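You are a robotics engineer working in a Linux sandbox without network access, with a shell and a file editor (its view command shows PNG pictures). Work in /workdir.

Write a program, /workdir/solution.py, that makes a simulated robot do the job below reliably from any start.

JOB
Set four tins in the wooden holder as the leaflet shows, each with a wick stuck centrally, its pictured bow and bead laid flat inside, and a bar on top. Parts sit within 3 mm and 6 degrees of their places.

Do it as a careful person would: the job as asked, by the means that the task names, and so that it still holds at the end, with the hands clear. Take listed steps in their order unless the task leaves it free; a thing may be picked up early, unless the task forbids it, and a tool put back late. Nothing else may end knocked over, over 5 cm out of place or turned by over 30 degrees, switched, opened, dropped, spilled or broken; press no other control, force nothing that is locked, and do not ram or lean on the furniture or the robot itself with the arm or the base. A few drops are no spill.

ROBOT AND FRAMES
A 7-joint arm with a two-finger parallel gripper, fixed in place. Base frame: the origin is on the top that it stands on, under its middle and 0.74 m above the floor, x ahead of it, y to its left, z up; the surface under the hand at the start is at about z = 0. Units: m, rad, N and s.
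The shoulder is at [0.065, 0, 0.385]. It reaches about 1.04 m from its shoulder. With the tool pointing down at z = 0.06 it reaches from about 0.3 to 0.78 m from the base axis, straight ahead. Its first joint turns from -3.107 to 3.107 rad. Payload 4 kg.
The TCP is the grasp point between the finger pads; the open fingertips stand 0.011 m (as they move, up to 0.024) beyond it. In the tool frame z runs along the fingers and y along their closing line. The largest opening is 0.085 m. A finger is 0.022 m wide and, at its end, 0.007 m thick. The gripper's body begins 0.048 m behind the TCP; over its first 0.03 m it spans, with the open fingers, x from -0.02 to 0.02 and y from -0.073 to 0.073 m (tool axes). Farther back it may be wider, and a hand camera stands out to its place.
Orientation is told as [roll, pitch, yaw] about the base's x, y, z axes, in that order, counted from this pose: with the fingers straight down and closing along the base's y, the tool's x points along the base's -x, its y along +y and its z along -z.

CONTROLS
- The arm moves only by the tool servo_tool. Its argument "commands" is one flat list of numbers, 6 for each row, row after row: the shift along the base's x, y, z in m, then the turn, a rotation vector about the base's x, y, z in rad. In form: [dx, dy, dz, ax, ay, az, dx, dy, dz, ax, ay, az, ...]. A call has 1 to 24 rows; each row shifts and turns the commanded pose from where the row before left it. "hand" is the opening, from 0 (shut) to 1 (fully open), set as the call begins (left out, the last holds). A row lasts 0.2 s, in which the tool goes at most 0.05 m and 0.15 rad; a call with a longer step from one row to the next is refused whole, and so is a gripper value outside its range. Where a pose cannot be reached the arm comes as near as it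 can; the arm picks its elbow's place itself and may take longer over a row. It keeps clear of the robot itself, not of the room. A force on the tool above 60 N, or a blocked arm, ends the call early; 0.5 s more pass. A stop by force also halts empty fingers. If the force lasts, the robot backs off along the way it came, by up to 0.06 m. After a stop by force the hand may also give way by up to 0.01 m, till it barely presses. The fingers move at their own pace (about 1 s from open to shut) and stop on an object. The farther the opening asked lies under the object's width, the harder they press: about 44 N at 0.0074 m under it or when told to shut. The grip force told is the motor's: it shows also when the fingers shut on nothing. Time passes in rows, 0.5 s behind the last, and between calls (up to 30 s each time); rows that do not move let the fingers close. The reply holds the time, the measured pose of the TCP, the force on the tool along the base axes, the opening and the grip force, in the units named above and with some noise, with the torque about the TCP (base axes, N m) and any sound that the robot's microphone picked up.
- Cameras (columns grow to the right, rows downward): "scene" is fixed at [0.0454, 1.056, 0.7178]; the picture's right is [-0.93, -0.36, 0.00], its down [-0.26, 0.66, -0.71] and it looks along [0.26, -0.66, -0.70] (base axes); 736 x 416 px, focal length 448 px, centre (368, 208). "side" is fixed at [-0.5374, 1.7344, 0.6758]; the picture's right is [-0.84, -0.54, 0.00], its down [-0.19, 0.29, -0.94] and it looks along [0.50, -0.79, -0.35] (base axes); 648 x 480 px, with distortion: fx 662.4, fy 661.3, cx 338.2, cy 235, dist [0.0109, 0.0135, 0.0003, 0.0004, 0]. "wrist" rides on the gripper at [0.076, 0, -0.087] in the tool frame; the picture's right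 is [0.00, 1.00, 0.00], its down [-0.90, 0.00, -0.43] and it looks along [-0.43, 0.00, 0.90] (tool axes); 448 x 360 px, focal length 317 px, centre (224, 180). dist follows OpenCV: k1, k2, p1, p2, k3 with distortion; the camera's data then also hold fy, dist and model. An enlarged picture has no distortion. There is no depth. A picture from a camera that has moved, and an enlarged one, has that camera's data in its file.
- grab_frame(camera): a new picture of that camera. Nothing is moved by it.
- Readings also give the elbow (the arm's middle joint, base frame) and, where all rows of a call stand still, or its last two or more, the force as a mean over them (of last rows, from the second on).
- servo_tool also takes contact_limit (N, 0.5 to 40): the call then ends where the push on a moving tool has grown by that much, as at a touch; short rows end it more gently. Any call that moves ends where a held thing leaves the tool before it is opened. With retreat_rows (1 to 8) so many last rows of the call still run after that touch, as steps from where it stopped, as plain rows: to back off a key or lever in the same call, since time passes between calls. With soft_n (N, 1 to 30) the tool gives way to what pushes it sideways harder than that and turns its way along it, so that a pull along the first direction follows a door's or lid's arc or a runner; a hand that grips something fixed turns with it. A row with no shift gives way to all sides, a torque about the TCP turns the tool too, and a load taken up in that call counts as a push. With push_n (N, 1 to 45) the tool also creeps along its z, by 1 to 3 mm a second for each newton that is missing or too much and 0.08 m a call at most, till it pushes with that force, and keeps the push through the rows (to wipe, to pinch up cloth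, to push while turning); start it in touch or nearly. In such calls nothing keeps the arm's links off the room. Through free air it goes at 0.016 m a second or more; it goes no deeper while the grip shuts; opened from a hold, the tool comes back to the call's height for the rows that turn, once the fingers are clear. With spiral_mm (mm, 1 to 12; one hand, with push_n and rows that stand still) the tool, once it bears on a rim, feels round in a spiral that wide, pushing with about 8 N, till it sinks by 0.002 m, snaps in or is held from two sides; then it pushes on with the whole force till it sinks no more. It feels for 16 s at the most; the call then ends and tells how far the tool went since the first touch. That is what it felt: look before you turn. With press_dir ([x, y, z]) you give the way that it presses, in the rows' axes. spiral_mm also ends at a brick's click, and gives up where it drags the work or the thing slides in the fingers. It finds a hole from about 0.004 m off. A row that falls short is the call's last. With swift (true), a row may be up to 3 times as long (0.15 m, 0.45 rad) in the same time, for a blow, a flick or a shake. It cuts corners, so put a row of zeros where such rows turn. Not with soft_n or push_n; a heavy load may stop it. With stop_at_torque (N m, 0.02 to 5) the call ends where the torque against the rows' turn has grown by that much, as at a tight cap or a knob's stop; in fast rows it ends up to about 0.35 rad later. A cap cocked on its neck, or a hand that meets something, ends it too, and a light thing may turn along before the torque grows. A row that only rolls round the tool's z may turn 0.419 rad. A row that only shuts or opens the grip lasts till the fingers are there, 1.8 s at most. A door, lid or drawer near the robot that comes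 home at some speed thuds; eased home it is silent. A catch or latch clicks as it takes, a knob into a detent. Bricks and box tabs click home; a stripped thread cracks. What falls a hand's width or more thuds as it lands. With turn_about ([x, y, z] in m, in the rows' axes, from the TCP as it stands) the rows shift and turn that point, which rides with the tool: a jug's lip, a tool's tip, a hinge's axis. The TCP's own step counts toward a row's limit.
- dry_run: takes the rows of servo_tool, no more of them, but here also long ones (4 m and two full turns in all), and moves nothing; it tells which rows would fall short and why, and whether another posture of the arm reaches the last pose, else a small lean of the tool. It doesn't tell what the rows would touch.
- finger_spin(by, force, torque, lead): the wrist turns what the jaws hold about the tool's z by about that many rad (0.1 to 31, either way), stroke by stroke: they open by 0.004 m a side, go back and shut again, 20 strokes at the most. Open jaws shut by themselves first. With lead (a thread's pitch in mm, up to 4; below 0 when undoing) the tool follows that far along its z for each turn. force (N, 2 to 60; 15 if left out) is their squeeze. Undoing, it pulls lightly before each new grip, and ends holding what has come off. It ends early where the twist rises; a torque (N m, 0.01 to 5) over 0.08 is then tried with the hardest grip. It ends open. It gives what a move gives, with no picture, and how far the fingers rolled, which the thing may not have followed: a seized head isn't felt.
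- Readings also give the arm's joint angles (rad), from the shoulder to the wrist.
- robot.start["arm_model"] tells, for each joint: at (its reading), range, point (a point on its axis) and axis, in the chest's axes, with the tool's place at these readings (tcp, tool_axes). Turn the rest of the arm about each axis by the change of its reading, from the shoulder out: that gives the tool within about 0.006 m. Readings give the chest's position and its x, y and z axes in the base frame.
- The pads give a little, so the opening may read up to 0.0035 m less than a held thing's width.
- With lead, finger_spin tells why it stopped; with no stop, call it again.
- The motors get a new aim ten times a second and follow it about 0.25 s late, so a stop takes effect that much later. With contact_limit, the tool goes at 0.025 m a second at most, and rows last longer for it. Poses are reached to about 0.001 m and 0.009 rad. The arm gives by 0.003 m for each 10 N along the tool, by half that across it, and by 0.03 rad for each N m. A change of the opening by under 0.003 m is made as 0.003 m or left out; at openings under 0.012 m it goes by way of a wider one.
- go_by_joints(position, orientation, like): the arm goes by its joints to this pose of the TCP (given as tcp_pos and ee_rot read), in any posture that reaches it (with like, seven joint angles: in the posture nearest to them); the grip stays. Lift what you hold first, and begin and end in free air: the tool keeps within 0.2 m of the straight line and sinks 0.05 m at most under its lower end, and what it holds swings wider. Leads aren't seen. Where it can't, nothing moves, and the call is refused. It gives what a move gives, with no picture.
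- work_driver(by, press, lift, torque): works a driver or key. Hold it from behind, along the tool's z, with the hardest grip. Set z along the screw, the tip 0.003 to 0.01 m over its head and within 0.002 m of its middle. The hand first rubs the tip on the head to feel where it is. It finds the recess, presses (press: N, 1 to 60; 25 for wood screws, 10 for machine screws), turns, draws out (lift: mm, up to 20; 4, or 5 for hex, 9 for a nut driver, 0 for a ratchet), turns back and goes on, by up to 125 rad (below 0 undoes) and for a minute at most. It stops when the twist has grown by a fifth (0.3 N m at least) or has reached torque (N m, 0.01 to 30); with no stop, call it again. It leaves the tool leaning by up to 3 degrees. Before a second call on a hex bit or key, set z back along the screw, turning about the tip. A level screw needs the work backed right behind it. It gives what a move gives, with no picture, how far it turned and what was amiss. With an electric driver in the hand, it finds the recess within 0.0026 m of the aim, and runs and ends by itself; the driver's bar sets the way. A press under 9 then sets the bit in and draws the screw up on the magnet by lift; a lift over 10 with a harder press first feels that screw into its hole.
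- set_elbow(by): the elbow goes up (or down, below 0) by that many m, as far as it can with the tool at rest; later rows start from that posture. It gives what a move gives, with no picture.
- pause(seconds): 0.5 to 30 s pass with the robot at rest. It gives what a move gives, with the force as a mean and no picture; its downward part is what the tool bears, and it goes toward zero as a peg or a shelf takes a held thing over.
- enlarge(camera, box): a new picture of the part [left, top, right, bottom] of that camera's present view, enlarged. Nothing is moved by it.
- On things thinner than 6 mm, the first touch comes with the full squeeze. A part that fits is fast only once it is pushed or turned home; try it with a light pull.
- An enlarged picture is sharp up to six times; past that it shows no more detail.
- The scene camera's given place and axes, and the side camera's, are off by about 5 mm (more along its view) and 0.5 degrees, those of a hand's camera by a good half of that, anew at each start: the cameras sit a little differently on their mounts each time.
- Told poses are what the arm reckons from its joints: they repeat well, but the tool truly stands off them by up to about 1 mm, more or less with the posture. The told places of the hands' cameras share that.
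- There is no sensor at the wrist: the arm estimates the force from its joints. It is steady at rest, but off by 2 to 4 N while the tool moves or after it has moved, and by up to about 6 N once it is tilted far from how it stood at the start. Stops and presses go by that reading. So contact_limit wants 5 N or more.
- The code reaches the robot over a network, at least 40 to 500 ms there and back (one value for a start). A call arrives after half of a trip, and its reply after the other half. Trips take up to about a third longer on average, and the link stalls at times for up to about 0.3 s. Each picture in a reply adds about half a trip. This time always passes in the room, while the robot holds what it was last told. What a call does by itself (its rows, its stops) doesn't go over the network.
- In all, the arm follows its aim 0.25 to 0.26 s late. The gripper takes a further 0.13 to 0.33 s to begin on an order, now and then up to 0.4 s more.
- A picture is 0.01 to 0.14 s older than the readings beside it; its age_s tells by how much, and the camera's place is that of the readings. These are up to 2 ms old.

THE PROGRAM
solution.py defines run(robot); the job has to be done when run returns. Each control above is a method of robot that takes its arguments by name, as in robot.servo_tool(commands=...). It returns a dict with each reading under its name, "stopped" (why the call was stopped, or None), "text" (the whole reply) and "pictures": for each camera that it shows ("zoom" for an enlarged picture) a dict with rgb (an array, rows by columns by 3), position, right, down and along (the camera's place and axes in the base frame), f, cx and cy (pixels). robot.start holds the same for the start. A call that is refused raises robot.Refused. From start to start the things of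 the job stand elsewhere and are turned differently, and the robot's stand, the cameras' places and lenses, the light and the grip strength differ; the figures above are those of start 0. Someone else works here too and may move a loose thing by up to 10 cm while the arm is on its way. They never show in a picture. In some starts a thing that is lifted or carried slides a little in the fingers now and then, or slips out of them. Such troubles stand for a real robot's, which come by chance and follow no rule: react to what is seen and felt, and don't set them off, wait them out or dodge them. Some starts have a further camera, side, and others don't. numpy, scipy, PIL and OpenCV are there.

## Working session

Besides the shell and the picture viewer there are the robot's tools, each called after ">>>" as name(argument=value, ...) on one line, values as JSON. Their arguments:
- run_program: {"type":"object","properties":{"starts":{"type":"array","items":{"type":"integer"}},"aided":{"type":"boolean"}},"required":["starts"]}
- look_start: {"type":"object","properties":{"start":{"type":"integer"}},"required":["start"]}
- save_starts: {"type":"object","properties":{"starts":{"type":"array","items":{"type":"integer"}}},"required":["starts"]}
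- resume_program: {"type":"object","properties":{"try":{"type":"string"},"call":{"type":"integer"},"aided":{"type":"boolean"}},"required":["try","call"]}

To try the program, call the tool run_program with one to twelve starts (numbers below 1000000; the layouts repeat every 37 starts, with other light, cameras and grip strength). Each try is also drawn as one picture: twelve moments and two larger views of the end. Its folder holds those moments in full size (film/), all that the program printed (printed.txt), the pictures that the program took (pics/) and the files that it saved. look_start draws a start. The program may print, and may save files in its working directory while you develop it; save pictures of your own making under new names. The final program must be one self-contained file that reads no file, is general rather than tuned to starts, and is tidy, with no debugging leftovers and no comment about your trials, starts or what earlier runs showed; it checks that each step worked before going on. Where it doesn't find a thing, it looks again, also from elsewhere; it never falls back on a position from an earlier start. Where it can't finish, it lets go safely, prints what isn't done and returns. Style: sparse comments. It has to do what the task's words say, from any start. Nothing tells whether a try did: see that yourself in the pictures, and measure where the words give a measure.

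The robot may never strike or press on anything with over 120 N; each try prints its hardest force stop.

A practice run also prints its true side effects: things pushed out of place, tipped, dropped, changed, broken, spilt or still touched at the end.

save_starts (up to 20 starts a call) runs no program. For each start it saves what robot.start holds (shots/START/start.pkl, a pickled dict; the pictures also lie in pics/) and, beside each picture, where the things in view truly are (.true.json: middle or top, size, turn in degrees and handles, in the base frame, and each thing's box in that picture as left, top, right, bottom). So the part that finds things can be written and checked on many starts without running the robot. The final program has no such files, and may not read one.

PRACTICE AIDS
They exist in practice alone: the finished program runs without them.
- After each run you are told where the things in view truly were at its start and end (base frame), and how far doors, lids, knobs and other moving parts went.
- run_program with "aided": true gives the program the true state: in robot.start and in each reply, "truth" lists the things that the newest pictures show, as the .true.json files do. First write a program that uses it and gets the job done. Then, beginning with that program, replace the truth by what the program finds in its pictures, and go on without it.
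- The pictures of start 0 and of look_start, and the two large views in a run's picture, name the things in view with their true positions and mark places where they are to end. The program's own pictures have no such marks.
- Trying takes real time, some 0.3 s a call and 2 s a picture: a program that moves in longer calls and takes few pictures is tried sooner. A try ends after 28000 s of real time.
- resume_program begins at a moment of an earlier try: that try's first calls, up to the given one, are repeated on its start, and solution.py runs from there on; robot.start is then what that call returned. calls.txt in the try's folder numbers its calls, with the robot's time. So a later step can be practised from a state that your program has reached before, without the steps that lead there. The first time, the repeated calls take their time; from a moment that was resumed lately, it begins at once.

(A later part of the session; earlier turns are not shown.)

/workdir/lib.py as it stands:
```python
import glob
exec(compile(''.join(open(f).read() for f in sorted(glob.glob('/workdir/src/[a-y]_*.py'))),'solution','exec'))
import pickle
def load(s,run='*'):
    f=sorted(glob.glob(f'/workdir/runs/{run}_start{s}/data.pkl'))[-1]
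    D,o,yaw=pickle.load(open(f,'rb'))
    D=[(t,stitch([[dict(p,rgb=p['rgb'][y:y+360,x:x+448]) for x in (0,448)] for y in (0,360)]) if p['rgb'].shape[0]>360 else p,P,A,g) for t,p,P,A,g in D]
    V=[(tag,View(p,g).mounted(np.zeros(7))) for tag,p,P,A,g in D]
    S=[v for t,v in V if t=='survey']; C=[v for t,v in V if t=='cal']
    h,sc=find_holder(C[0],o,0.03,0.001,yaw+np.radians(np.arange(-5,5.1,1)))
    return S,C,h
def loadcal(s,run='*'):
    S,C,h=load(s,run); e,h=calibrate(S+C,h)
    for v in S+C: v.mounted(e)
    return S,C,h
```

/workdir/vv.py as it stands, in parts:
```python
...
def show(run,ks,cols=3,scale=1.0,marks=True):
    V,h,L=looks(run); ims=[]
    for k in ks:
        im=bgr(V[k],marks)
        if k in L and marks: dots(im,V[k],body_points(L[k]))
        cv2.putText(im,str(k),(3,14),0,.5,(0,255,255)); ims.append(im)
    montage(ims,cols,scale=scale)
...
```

```bash
cd /workdir; ./lg 070 2 230 | awk '$1+0>=3040' | grep -v "^[0-9]*s \(glide\|feel\|look #\|took\|parked\)" | cut -c1-230 | head -50
```

```text
3048s INSPECT #272 3 | tin [-0.37 0.22] 0.0 m0.14 s1.00 | wick [-2.11 0.66] 0.0 m0.74 s0.79 | bow [11.14 1.16] 1.0 m0.90 s0.91 | bead [-13.91 0.1 ] 0.0 minf s0.92
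3048s W withdraw 3 ('bead',)
3048s PLAN None bead [-59.91 -42.9 8. ] yaw 45.0 sc 0.92 cost 0.0 DFalse RFalse lean [-5. -5. 0.] twist -1.16 w 0.0172
3088s INSPECT #275 3 | tin [-0.12 -0.26] 0.0 m0.09 s1.00 | wick [-1.83 0.15] 0.0 m0.61 s0.81 | bow [11.33 0.17] -0.1 m0.84 s0.91
3131s W roll True [-0. 4.61 -0. ] 
3146s W stood True 
3146s PLAN 3 bead [-162.72 61.56 0. ] yaw 135.0 sc 0.91 cost 0.0 DTrue RFalse lean [ 0. -0. 0.] twist -0.09 w 0.022
3194s INSPECT #286 3 | tin [-0.12 -0.41] 0.0 m0.14 s1.00 | wick [-1.93 -0.21] 0.0 m0.65 s1.00 | bow [11.6 -0.53] -0.9 m0.90 s0.90 | bead [-13.92 -0.1 ] 0.0 m0.44 s0.91
3194s PLAN 3 bar [-180. -40. 0.] yaw 75.0 sc 0.91 cost 0.0 DTrue RFalse lean [ 0. -0. 0.] twist -0.09 w 0.026
3238s INSPECT #292 3 | tin [-0.13 -0.42] 0.0 m0.15 s1.00 | wick [-1.94 -0.23] 0.0 m0.65 s1.00 | bow [11.52 -0.52] -1.0 m0.88 s0.92 | bead [-13.85 -0.08] 0.0 minf s0.93 | bar [-1.36 -0.51] 0.4 m0.48 s0.95
3238s W withdraw 3 ('bar',)
3238s PLAN None bar [-47.36 -43.51 30. ] yaw 90.4 sc 0.95 cost 0.0 DTrue RFalse lean [ 0. -0. 0.] twist 0.5 w 0.026
3271s INSPECT #295 3 | tin [-0.12 -0.42] 0.0 m0.15 s1.00 | wick [-1.84 0.05] 0.0 m0.61 s0.85 | bow [11.56 -0.52] -0.9 m0.89 s0.91 | bead [-13.93 -0.12] 0.0 minf s0.92
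3271s W withdraw 3 ('bead',)
3271s PLAN None bead [-59.93 -43.12 8. ] yaw 45.0 sc 0.92 cost 0.0 DFalse RFalse lean [-5. -4. 0.] twist -1.19 w 0.0172
3311s INSPECT #298 3 | tin [-0.13 -0.32] 0.0 m0.12 s1.00 | wick [-1.85 0.22] 0.0 m0.62 s0.80 | bow [11.42 -1.13] -1.9 m0.90 s0.91
3350s W roll True [-0.86 4.32 -0. ] 
3366s W stood True 
3366s PLAN 3 bead [-162.87 60.18 0. ] yaw 135.0 sc 0.91 cost 0.0 DTrue RFalse lean [ 0. -0. 0.] twist -0.09 w 0.022
3416s INSPECT #309 3 | tin [-0.14 0.34] 0.0 m0.12 s1.00 | wick [-2.04 0.64] 0.0 m0.71 s1.00 | bow [11.67 0.49] -1.5 m0.93 s0.90 | bead [-15.18 0.86] 0.0 m0.91 s0.91
3416s PLAN 3 bar [-180. -40. 0.] yaw 75.0 sc 0.88 cost 0.0 DTrue RFalse lean [ 0. -0. 0.] twist -0.09 w 0.026
3460s INSPECT #315 3 | tin [-0.22 0.29] 0.0 m0.12 s1.00 | wick [-2.12 0.59] 0.0 m0.73 s1.00 | bow [11.51 0.48] -1.5 m0.91 s0.92 | bead [-15.2 0.88] 0.0 minf s0.93 | bar [-1.75 -0.22] 1.1 m0.59 s0.95
3460s W withdraw 3 ('bar',)
3460s PLAN None bar [-47.75 -43.22 30. ] yaw 91.1 sc 0.95 cost 0.0 DTrue RFalse lean [ 0. -0. 0.] twist 0.51 w 0.026
3494s INSPECT #318 3 | tin [-0.26 0.35] 0.0 m0.15 s0.99 | wick [-2.01 0.82] 0.0 m0.72 s0.82 | bow [11.49 0.53] -1.5 m0.91 s0.91 | bead [-15.28 0.89] 0.0 minf s0.91
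3494s W withdraw 3 ('bead',)
3494s PLAN None bead [-61.28 -42.11 8. ] yaw 45.0 sc 0.91 cost 0.0 DFalse RFalse lean [-5. -4. 0.] twist -1.21 w 0.0172
3536s INSPECT #321 3 | tin [-0.4 -0.12] 0.0 m0.14 s1.00 | wick [-2.11 0.34] 0.0 m0.71 s0.76 | bow [11.33 0.5 ] 0.1 m0.93 s0.91
3566s INSPECT #323 3 | tin [-0.38 -0.21] 0.0 m0.15 s1.00 | wick [-2.18 -0.05] 0.0 m0.73 s1.00 | bow [10.96 -0.83] -0.2 m0.82 s0.89
3586s W stood True 
3586s PLAN 3 bead [-159.44 59.35 0. ] yaw 135.0 sc 0.91 cost 0.0 DTrue RFalse lean [ 0. -0. 0.] twist -0.08 w 0.022
3635s INSPECT #331 3 | tin [-0.33 0.03] 0.0 m0.11 s1.00 | wick [-2.19 0.1 ] 0.0 m0.73 s1.00 | bow [11.33 -0.32] -0.1 m0.89 s0.90 | bead [-14.39 0.63] 0.0 m0.63 s0.91
3635s PLAN 3 bar [-180. -40. 0.] yaw 75.0 sc 0.91 cost 0.0 DTrue RFalse lean [ 0. -0. 0.] twist -0.09 w 0.026
3685s INSPECT #337 3 | tin [-0.44 0.11] 0.0 m0.15 s0.99 | wick [-2.29 0.18] 0.0 m0.77 s1.00 | bow [11.16 -0.2 ] -0.1 m0.87 s0.92 | bead [-14.36 0.76] 0.0 minf s0.93 | bar [-2.31 0.3 ] -0.2 m0.78 s0.95
3685s W withdraw 3 ('bar',)
3685s PLAN None bar [-48.31 -42.7 30. ] yaw 89.8 sc 0.95 cost 0.0 DTrue RFalse lean [ 0. -0. 0.] twist 0.49 w 0.026
3720s INSPECT #340 3 | tin [-0.38 0.22] 0.0 m0.15 s1.00 | wick [-2.13 0.59] 0.0 m0.74 s0.89 | bow [11.24 -0.11] -0.0 m0.88 s0.91 | bead [-14.43 0.83] 0.0 minf s0.92
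3720s W withdraw 3 ('bead',)
3720s PLAN None bead [-60.43 -42.17 8. ] yaw 45.0 sc 0.92 cost 0.0 DFalse RFalse lean [-5. -4. 0.] twist -1.22 w 0.0172
3761s INSPECT #343 3 | tin [-0.3 -0.1] 0.0 m0.10 s0.99 | wick [-2.04 0.3 ] 0.0 m0.69 s0.79 | bow [11.34 -0.34] 0.1 m0.88 s0.90
3781s W stood True 
3781s PLAN 3 bead [-160.2 60.68 0. ] yaw 135.0 sc 0.91 cost 0.0 DTrue RFalse lean [ 0. -0. 0.] twist -0.08 w 0.022
3826s INSPECT #351 3 | tin [-0.22 -0.23] 0.0 m0.11 s1.00 | wick [-2.02 -0.18] 0.0 m0.68 s1.00 | bow [11.6 -0.28] -0.1 m0.93 s0.90 | bead [-13.81 -0.77] 0.0 m0.48 s0.91
3826s PLAN 3 bar [-180. -40. 0.] yaw 75.0 sc 0.90 cost 0.0 DTrue RFalse lean [ 0. -0. 0.] twist -0.09 w 0.026
3870s INSPECT #357 3 | tin [-0.41 -0.17] 0.0 m0.15 s0.99 | wick [-2.21 -0.12] 0.0 m0.74 s1.00 | bow [11.33 -0.19] 0.1 m0.90 s0.91 | bead [-13.87 -0.68] 0.0 minf s0.93 | bar [-2.28 0.67] 0.3 m0.79 s0.99
3870s W withdraw 3 ('bar',)
3870s PLAN None bar [-48.28 -42.33 30. ] yaw 90.3 sc 0.99 cost 0.0 DTrue RFalse lean [ 0. -0. 0.] twist 0.5 w 0.026
3906s INSPECT #360 3 | tin [-0.33 -0.1 ] 0.0 m0.11 s1.00 | wick [-2.07 0.28] 0.0 m0.70 s0.78 | bow [11.43 -0.14] 0.0 m0.91 s0.91 | bead [-13.94 -0.65] 0.0 minf s0.92
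3906s W withdraw 3 ('bead',)
3906s PLAN None bead [-59.94 -43.65 8. ] yaw 45.0 sc 0.92 cost 0.0 DFalse RFalse lean [-4. -5. 0.] twist -1.13 w 0.0172
```

View /workdir/runs/070_start2/film.png

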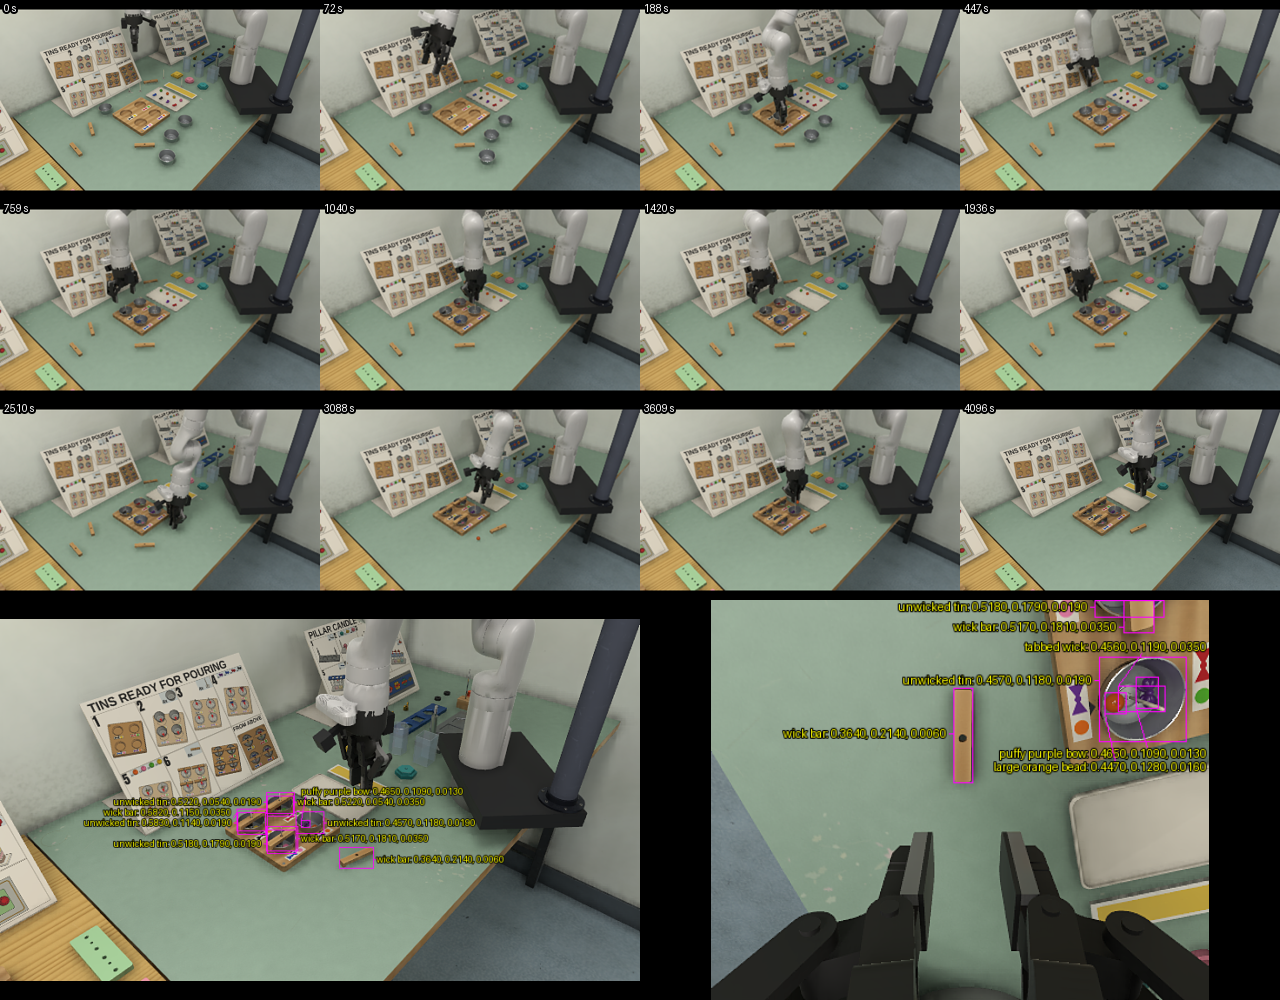

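```bash
cd /workdir; grep -n "def sees_through" -A32 src/d_find.py; grep -n "def fit_bore" -A50 src/d_find.py; python -c "
from vv import *
show('runs/070_start2',[244,268,272,286,291,295,309,314,318,331,336,340],4,marks=False)
"
```

```text
474:def sees_through(view, bead):
475-    """Whether the grey floor shows through a bead's hole; a gleam is grey as well, but brighter."""
476-    grid = Grid(Frame(bead.foot), 0.005, 0.00025)
477-    rgb, radius = view.sample(grid.points(bead.middle[2])) + 10, np.linalg.norm(grid.local, axis=-1)
478-    body, middle = np.median(rgb[radius > 0.002], axis=0), rgb[radius < 0.0008]
479-    strong, weak = body.argmax(), body.argmin()
480-    dull = np.log(middle[:, strong] / middle[:, weak]) < 0.35 * np.log(body[strong] / body[weak])
481-    return (dull & (middle[:, strong] < 1.6 * body[strong])).sum() >= 3
482-
483-
484-
485-def fit_bore(sights):
486-    """The direction of a bead's hole, from (view, middle) pairs; straight down if it stands on its head.
487-
488-    The hole's wall shows through the glass as two straight edges, less so from the underside, whose mouth is sharp.
489-    """
490-    tilts = lattice((-1.6, -1.6, 0), (1.6, 1.6, 0), 0.04)
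491-    spins = Rotation.from_rotvec(tilts[np.linalg.norm(tilts, axis=1) < np.pi / 2]).as_matrix()
492-    axes, wall, mouth = spins[:, None, :, 2], 0.0, 0.0
493-    rim, round_rim = (curve @ spins.transpose(0, 2, 1) for curve in loop(ring(BORE_R + 0.0001, BEAD_MID - 0.0002, 20)))
494-    for view, middle in sights:
495-        scale, sight = view.scale(middle), normal(middle - view.position)
496-        tone = cv2.GaussianBlur(view.tone, (0, 0), 0.00012 * scale)
497-        slopes = (np.gradient(tone, axis=1) + 1j * np.gradient(tone, axis=0)) * 0.001 * scale
498-        grain = (slopes ** 2).sum(-1) / ((abs(slopes) ** 2).sum(-1) + 0.05 ** 2)
499-
500-        def edginess(points, tangents):
501-            along = tangents @ view.axes[:2].T @ [1, 1j]
502-            seen = view.sample(middle + points, np.dstack([grain.real, grain.imag])) @ [1, 1j]
503-            return -(seen * (along ** 2 / (abs(along) + 1e-9)).conj()).real.mean(1)
504-
505-        for side in (BORE_R, -BORE_R):
506-            wall = wall + edginess(side * normal(np.cross(axes, sight)) + np.linspace(-0.0052, 0.0052, 27)[:, None] * axes, axes)
485:def fit_bore(sights):
486-    """The direction of a bead's hole, from (view, middle) pairs; straight down if it stands on its head.
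487-
488-    The hole's wall shows through the glass as two straight edges, less so from the underside, whose mouth is sharp.
489-    """
490-    tilts = lattice((-1.6, -1.6, 0), (1.6, 1.6, 0), 0.04)
491-    spins = Rotation.from_rotvec(tilts[np.linalg.norm(tilts, axis=1) < np.pi / 2]).as_matrix()
492-    axes, wall, mouth = spins[:, None, :, 2], 0.0, 0.0
493-    rim, round_rim = (curve @ spins.transpose(0, 2, 1) for curve in loop(ring(BORE_R + 0.0001, BEAD_MID - 0.0002, 20)))
494-    for view, middle in sights:
495-        scale, sight = view.scale(middle), normal(middle - view.position)
496-        tone = cv2.GaussianBlur(view.tone, (0, 0), 0.00012 * scale)
497-        slopes = (np.gradient(tone, axis=1) + 1j * np.gradient(tone, axis=0)) * 0.001 * scale
498-        grain = (slopes ** 2).sum(-1) / ((abs(slopes) ** 2).sum(-1) + 0.05 ** 2)
499-
500-        def edginess(points, tangents):
501-            along = tangents @ view.axes[:2].T @ [1, 1j]
502-            seen = view.sample(middle + points, np.dstack([grain.real, grain.imag])) @ [1, 1j]
503-            return -(seen * (along ** 2 / (abs(along) + 1e-9)).conj()).real.mean(1)
504-
505-        for side in (BORE_R, -BORE_R):
506-            wall = wall + edginess(side * normal(np.cross(axes, sight)) + np.linspace(-0.0052, 0.0052, 27)[:, None] * axes, axes)
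507-        mouth = mouth + edginess(rim, normal(round_rim)) * (axes[:, 0] @ sight < -0.5)
508-    k = np.argmax(wall + mouth + 0.2 * (axes[:, 0, 2] > 0.998))
509-    return -UP if axes[k, 0, 2] > 0.98 and wall[k] < 0.3 * mouth[k] else axes[k, 0]
```

View /workdir/pics/m.png

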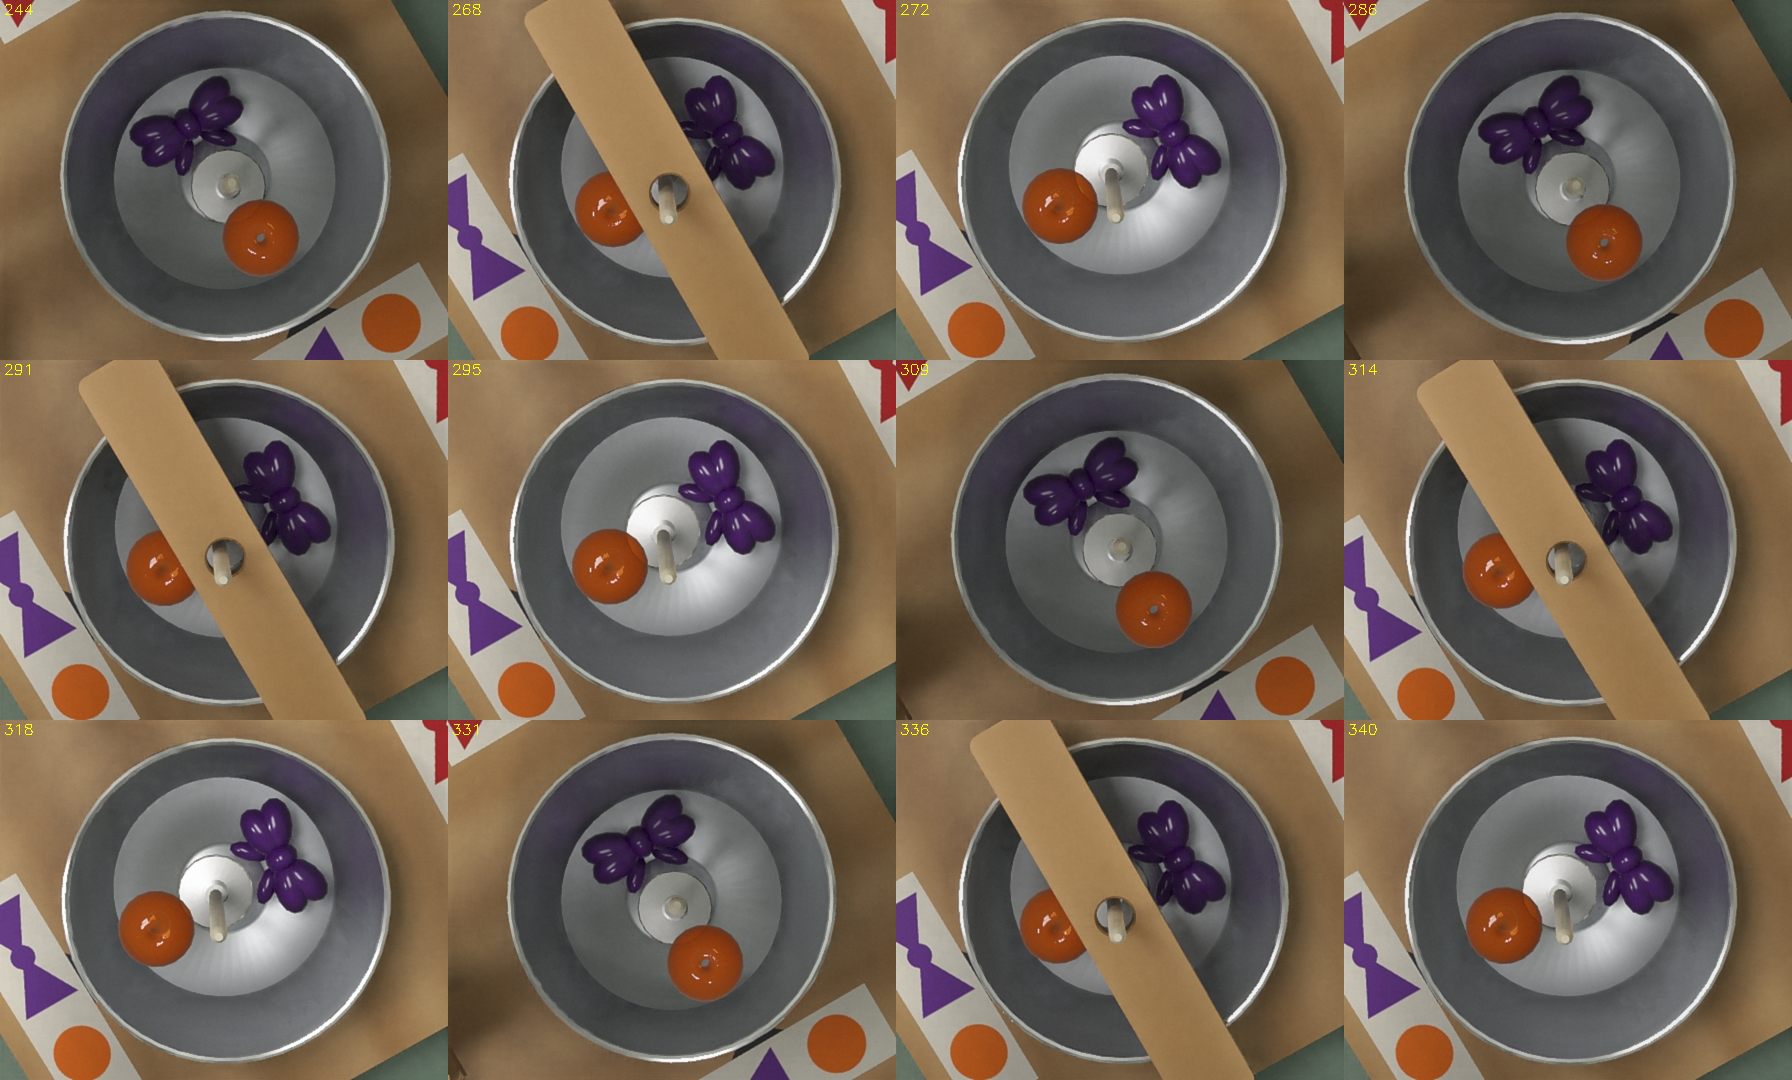

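```bash
cd /workdir; for s in 3 5 6 8 10; do echo "== $s"; f=runs/070_start$s/log.txt; echo "inspects $(grep -c INSPECT $f) withdraw $(grep -c 'W withdraw' $f) rolls $(grep -c 'W roll' $f) slanted $(grep INSPECT $f | grep -cE 'wick [^|]* s0\.[78]')"; grep '!!' $f; grep INSPECT $f | tail -4 | tr -s ' ' | sed 's/ 0.0 m/ m/g; s/ s[01]\.[0-9]*//g; s/INSPECT/I/'; done; cat runs/070_start3/printed.txt; ls runs/070_start3 | grep -v state
```

```text
== 3
inspects 38 withdraw 2 rolls 1 slanted 0
!! All four tins are ready.
!! real 746
1493s I #177 0 | tin [-0.5 0.07] m0.17 | wick [-2.78 0.96] m0.98 | bow [10.36 0. ] 0.5 m0.66 | bead [-14.86 0.41] m0.77 | bar [-2.21 1.26] -0.1 m0.85
1498s I #180 1 | tin [ 0.35 -0.31] m0.15 | wick [-1.78 0.43] m0.75 | bow [11.56 -0.18] -0.6 m0.86 | bead [-13.24 -0.09] m0.34 | bar [-1.12 0.48] 0.2 m0.55
1502s I #183 2 | tin [ 0.08 -0.39] m0.13 | wick [-1.63 0.55] m0.65 | bow [11.39 0.35] 0.6 m0.82 | bead [-13.97 -0.39] m0.48 | bar [-1.62 0.37] 1.6 m0.62
1506s I #186 3 | tin [ 0.16 -0.03] m0.05 | wick [-1.59 0.09] m0.58 | bow [11.78 0.47] 0.2 m0.93 | bead [-13.96 -0.2 ] m0.51 | bar [-1.68 0.5 ] -0.1 m0.64
== 5
inspects 35 withdraw 1 rolls 1 slanted 0
!! tin 4: the arm was stopped: stopped in row 6: the held thing left the tool; the commanded pose is now the measured one
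!! All four tins are ready.
!! real 799
1621s I #160 0 | tin [-0.15 0.36] m0.13 | wick [-2.57 0.33] m0.86 | bow [10.78 0.93] 1.9 m0.72 | bead [-14.85 0.71] m0.79 | bar [-2.57 0.45] m0.87
1625s I #163 1 | tin [-0.25 -0.16] m0.10 | wick [-1.87 -0.35] m0.63 | bow [11.7 -0.27] 0.4 m0.97 | bead [-14.08 -0.21] m0.50 | bar [-2.02 -1.53] 0.2 m0.85
1630s I #166 2 | tin [-0.21 -0.35] m0.14 | wick [-1.92 -0.8 ] m0.69 | bow [11.17 -0.89] 0.4 m0.82 | bead [-14.23 -0.54] m0.57 | bar [-1.76 -1. ] 0.3 m0.68
1634s I #169 3 | tin [ 0.04 -0.22] m0.07 | wick [-1.95 0.24] m0.68 | bow [11.46 -0.27] -0.4 m0.83 | bead [-14.39 0.17] m0.62 | bar [-2.1 -0.01] -0.1 m0.71
== 6
inspects 42 withdraw 4 rolls 2 slanted 0
!! tin 2: the grip on a tin failed
!! All four tins are ready.
!! real 953
2035s I #199 0 | tin [-0.39 -0.08] m0.13 | wick [-2.37 0.48] m0.81 | bow [10.99 -0.34] -1.4 m0.81 | bead [-14.78 -0.14] m0.73 | bar [-2.06 0.76] 0.1 m0.73
2040s I #202 1 | tin [-0.21 -0.32] m0.13 | wick [-1.87 0.61] m0.65 | bow [11.55 0.23] -1.2 m0.93 | bead [-14.44 0.46] m0.63 | bar [-1.31 1.18] 0.6 m0.62
2044s I #205 2 | tin [-0.25 -0.61] m0.22 | wick [-1.69 -0.45] m0.58 | bow [11.42 -0.53] 0.2 m0.89 | bead [-13.96 -0.75] m0.52 | bar [-1.53 -0.07] -0.0 m0.51
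2049s I #208 3 | tin [-0.33 -0.53] m0.21 | wick [-2.43 -0.67] m0.84 | bow [10.97 -0.16] 0.6 m0.79 | bead [-13.85 -1.04] m0.54 | bar [-1.67 -0.59] 0.4 m0.59
== 8
inspects 33 withdraw 0 rolls 0 slanted 0
!! bar 3: the arm was stopped: stopped in row 3: the held thing left the tool; the commanded pose is now the measured one
!! All four tins are ready.
!! real 707
1384s I #140 0 | tin [0.05 0.57] m0.19 | wick [-1.83 1.22] m0.73 | bow [11.69 0.48] 0.3 m0.91 | bead [-13.59 0.98] m0.46 | bar [-2.35 1.43] -0.2 m0.92
1389s I #143 1 | tin [-0.3 -0.73] m0.26 | wick [-2.49 0.87] m0.90 | bow [10.99 0.52] 0.2 m0.88 | bead [-14.38 -1.35] m0.74 | bar [-2.27 1.06] 0.6 m0.89
1394s I #146 2 | tin [0.24 0.4 ] m0.16 | wick [-1.83 0.42] m0.69 | bow [11.28 0.14] 1.2 m0.78 | bead [-13.62 0.34] m0.42 | bar [-2.24 -0.15] 0.4 m0.85
1399s I #149 3 | tin [0.36 0.57] m0.22 | wick [-1.79 0.01] m0.74 | bow [11.59 0.19] 0.7 m0.87 | bead [-14.03 0.2 ] m0.61 | bar [-2.16 -0.6 ] 0.4 m0.93
== 10
inspects 59 withdraw 9 rolls 1 slanted 1
!! wick 3: the wick has slid in the fingers
!! wick 4: the arm was stopped: stopped in row 12: the held thing left the tool; the commanded pose is now the measured one
!! bar 2: the arm was stopped: stopped in row 3: the held thing left the tool; the commanded pose is now the measured one
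!! bar 2: the arm was stopped: stopped in row 2: the held thing left the tool; the commanded pose is now the measured one
!! bar 4: the arm was stopped: stopped in row 3: the held thing left the tool; the commanded pose is now the measured one
!! All four tins are ready.
!! real 1338
2910s I #282 0 | tin [-0.47 -0. ] m0.16 | wick [-1.74 1.23] m0.71 | bow [11.56 0.01] -1.0 m0.99 | bead [-13.84 0.12] m0.42 | bar [-1.74 1.15] 0.5 m0.69
2915s I #285 1 | tin [-0.37 0.07] m0.13 | wick [-2.12 0.78] m0.75 | bow [11.15 0.85] -1.8 m0.88 | bead [-14.34 -0.24] m0.59 | bar [-2.22 0.47] 0.1 m0.76
2920s I #288 2 | tin [-0.16 -0.95] m0.32 | wick [-1.69 -0.65] m0.61 | bow [11.39 -0.42] -0.6 m0.87 | bead [-14.27 -1.02] m0.65 | bar [-0.66 -0.93] 0.7 m0.38
2925s I #291 3 | tin [-0.18 -0.09] m0.07 | wick [-2.02 0.74] m0.72 | bow [11.21 0.45] -0.5 m0.83 | bead [-13.73 -0.06] m0.38 | bar [-1.53 0.47] 0.3 m0.53
All four tins are ready.
real 746
calls.txt
film
film.png
log.txt
pics
printed.txt
solution.py
survey1.pkl
trace.txt
views.pkl
```

```bash
cd /workdir; cat src/c_view.py
```

```text
# ---------------------------------------------------------------- pictures

class View:
    """A picture with its camera; for the hand's camera also the opening of the fingers."""

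    def __init__(self, picture, gap=None):
        self.rgb = np.asarray(picture["rgb"], np.float32)
        self.told = np.array(picture["position"], float), np.array([picture[k] for k in ("right", "down", "along")], float)
        self.position, self.axes = self.told
        self.f, self.centre = picture["f"], np.array([picture["cx"], picture["cy"]]) - 0.5
        self.gap = gap
        self.free = np.ones(self.rgb.shape[:2], np.float32)

    def mounted(self, error):
        """Allows for the camera sitting off its told place, and masks the fingers and the robot's stand."""
        position, axes = self.told[0] - error[6] * UP, self.told[1]
        self.position, self.axes = position + error[:3] @ axes, turn(error[3:6]).T @ axes
        tool = Pose(position - axes.T @ CAMERA_AXES @ CAMERA_AT, axes.T @ CAMERA_AXES)
        self.free[:] = 1
        for low, high in finger_boxes(self.gap):
            self.hide(tool.out(corners(low, high)))
        stand = corners(*STAND)
        if ((stand - self.position) @ self.axes[2]).min() > 0.02:
            self.hide(stand)
        return self

    def hide(self, points):
        self.free[self.outline(points)] = 0

    def project(self, points):
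        d = (np.asarray(points) - self.position) @ self.axes.T
        return self.centre + self.f * d[..., :2] / np.maximum(d[..., 2:], 1e-3)

    def ray_to(self, pixel, z):
        ray = np.append((np.asarray(pixel) - self.centre) / self.f, 1.0) @ self.axes
        return self.position + ray * (z - self.position[2]) / ray[2]

    def scale(self, point):
        """Pixels to the metre at a point."""
        return self.f / max((point - self.position) @ self.axes[2], 1e-3)

    def outline(self, points):
        hull = cv2.convexHull(np.clip(self.project(points) * 8, -2e5, 2e5).astype(np.int32))
        return cv2.fillConvexPoly(np.zeros(self.free.shape, np.uint8), hull, 1, shift=3) > 0

    def sample(self, points, image=None):
        image = self.rgb if image is None else image
        pixels = np.clip(self.project(points), -9, 9e3).astype(np.float32)
        flat = pixels.reshape(-1, pixels.shape[-2], 2)
        values = cv2.remap(np.asarray(image, np.float32), flat, None, cv2.INTER_LINEAR)
        return values.reshape(pixels.shape[:-1] + image.shape[2:])

    def sees(self, points):
        return self.sample(points, self.free) > 0.99

    def warp(self, grid, z, image):
        """The image laid on a level grid at the height z."""
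        first, across, down = grid.place(0, 0, z), grid.place(1, 0, z), grid.place(0, 1, z)
        lens = np.array([[self.f, 0, self.centre[0]], [0, self.f, self.centre[1]], [0, 0, 1]])
        matrix = lens @ self.axes @ np.column_stack([across - first, down - first, first - self.position])
        return cv2.warpPerspective(np.asarray(image, np.float32), matrix, grid.shape[::-1],
                                   flags=cv2.INTER_LINEAR | cv2.WARP_INVERSE_MAP)

    @cached_property
    def tone(self):
        """Brightness and two colour ratios, as logarithms: shade and exposure change only the first."""
        r, g, b = np.moveaxis(np.log(cv2.GaussianBlur(self.rgb, (0, 0), 0.7) + 10), -1, 0)
        return np.dstack([(r + g + b) / 3, r - g, b - g])


def stitch(tiles):
    """One picture from two rows of two, with their exposures evened out."""
    def join(a, b):
        gain = np.median((a[:, -1].sum(-1) + 10) / (b[:, 0].sum(-1) + 10))
        return np.hstack([a / np.sqrt(gain), b * np.sqrt(gain)])

    upper, lower = (join(*(np.float32(tile["rgb"]) for tile in row)).swapaxes(0, 1) for row in tiles)
    return dict(tiles[0][0], rgb=np.ascontiguousarray(join(upper, lower).swapaxes(0, 1)))


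def mosaic(views, grid, z, measure):
    """The mean of measure(view) over the views that see each cell, and their number."""
    total, count = 0.0, 0.0
    for view in views:
        seen = view.warp(grid, z, view.free) > 0.99
        values = view.warp(grid, z, measure(view))
        total, count = total + values * (seen if values.ndim == 2 else seen[..., None]), count + seen
    return np.float32(total / np.maximum(count if total.ndim == 2 else count[..., None], 1)), count


def ramp(x, low, high):
    return np.clip((x - low) / (high - low), 0, 1)


def warmth(rgb):
    return (rgb[..., 0] - rgb[..., 2]) / (rgb.sum(-1) + 30)


def holder_pattern(local):
    wood = np.all((local > HOLDER_LOW) & (local < HOLDER_HIGH), -1)
    for label in LABELS:
        wood &= ~np.all(abs(local - label) < LABEL_HALF, -1)
    return wood.astype(np.float32)


def find_holder(view, about, half, step, yaws):
    """The best match of the wooden block with its four labels, and how good it is."""
    grid = Grid(Frame(about), half + 0.125, step)
    points = grid.points(HOLDER_TOP)
    image = warmth(view.sample(points))
    seen = view.sees(points)
    image = np.where(seen, image, np.median(image[seen]) if seen.any() else 0).astype(np.float32)
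    patch = Grid(Frame(np.zeros(3)), 0.125, step)
    best = (0.0, None)
    for yaw in yaws:
        pattern = cv2.GaussianBlur(holder_pattern(Frame(np.zeros(3), yaw).into(patch.points(0))), (0, 0), 0.7)
        _, score, _, (col, row) = cv2.minMaxLoc(cv2.matchTemplate(image, pattern, cv2.TM_CCOEFF_NORMED))
        if score > best[0]:
            best = (score, Frame(grid.place(col + patch.mid, row + patch.mid), yaw))
    return best[1], best[0]


def peak(scores):
    """The place of the highest score, between the cells, as (column, row), and that score."""
    _, top, _, (col, row) = cv2.minMaxLoc(scores)
    place = np.array([col, row], float)
    if 0 < col < scores.shape[1] - 1 and 0 < row < scores.shape[0] - 1:
        for k, (a, b) in enumerate((scores[row, [col - 1, col + 1]], scores[[row - 1, row + 1], col])):
            place[k] += 0.5 * (b - a) / max(2 * top - a - b, 1e-9)
    return place, top


def label_ink(local):
    """Masks of the bead's disc and of the bow's symbol on a label."""
    disc = np.linalg.norm(local - (DISCS - LABELS)[0], axis=-1) < 0.0058
    across, along = np.moveaxis(abs(local - (SYMBOLS - LABELS)[0]), -1, 0)
    return disc, (along < 0.0113) & (across < np.maximum(0.0016, 0.52 * along))


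def find_label(view, holder, k):
    """The pixel at the middle of a label, or None."""
    grid = Grid(Frame(holder.out(LABELS[k]), holder.yaw), 0.036, 0.0003)
    points = grid.points(HOLDER_TOP)
    paper = np.all(abs(grid.local) < LABEL_HALF, -1)
    if not view.sees(points)[np.all(abs(grid.local) < LABEL_HALF + 0.005, -1)].all():
        return None
    rgb = view.sample(points)
    white = np.percentile(rgb[paper], 85, axis=0)
    image = np.clip(((rgb / white).min(-1) - 0.6) / 0.35, 0, 1).astype(np.float32)
    disc, symbol = label_ink(grid.local)
    half = np.round((LABEL_HALF + 0.002) / grid.step).astype(int)
    pattern = cv2.GaussianBlur((paper & ~disc & ~symbol).astype(np.float32), (0, 0), 1.5)
    pattern = pattern[grid.mid - half[1]:grid.mid + half[1] + 1, grid.mid - half[0]:grid.mid + half[0] + 1]
    place, score = peak(cv2.matchTemplate(image, pattern, cv2.TM_CCOEFF_NORMED))
    return view.project(grid.place(*(place + half), HOLDER_TOP)) if score > 0.65 else None


def calibrate(views, holder):
    """From the labels: the hand camera's mounting error with the bench's height, and the holder's frame."""
    sights = [(view, k, find_label(view, holder, k)) for view in views for k in range(4)]
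    sights = [sight for sight in sights if sight[2] is not None]
    if len(sights) < 14:
        raise Trouble("the holder's labels were not seen often enough")

    def misses(x):
        labels = Frame(x[6:9], x[9]).out(LABELS, HOLDER_TOP + x[8])
        camera_turn, out = turn(x[3:6]), []
        for view, k, pixel in sights:
            position, axes = view.told
            d = ((labels[k] - position) @ axes.T - x[:3]) @ camera_turn
            out.append((view.centre + view.f * d[:2] / d[2] - pixel) * d[2] / view.f / 0.0004)
        return np.concatenate(out + [x[:3] / 0.006, x[3:6] / 0.01, x[8:9] / 0.002])

    fit = least_squares(misses, np.r_[np.zeros(6), holder.origin[:2], 0.0, holder.yaw], loss="soft_l1", x_scale=0.001)
    spread = 0.0004 * np.median(abs(fit.fun[:-7]))
    if spread > 0.001:
        raise Trouble("the hand's camera could not be calibrated")
    return np.append(fit.x[:6], fit.x[8]), Frame(at_height(fit.x[6:8], 0.0), fit.x[9])
```

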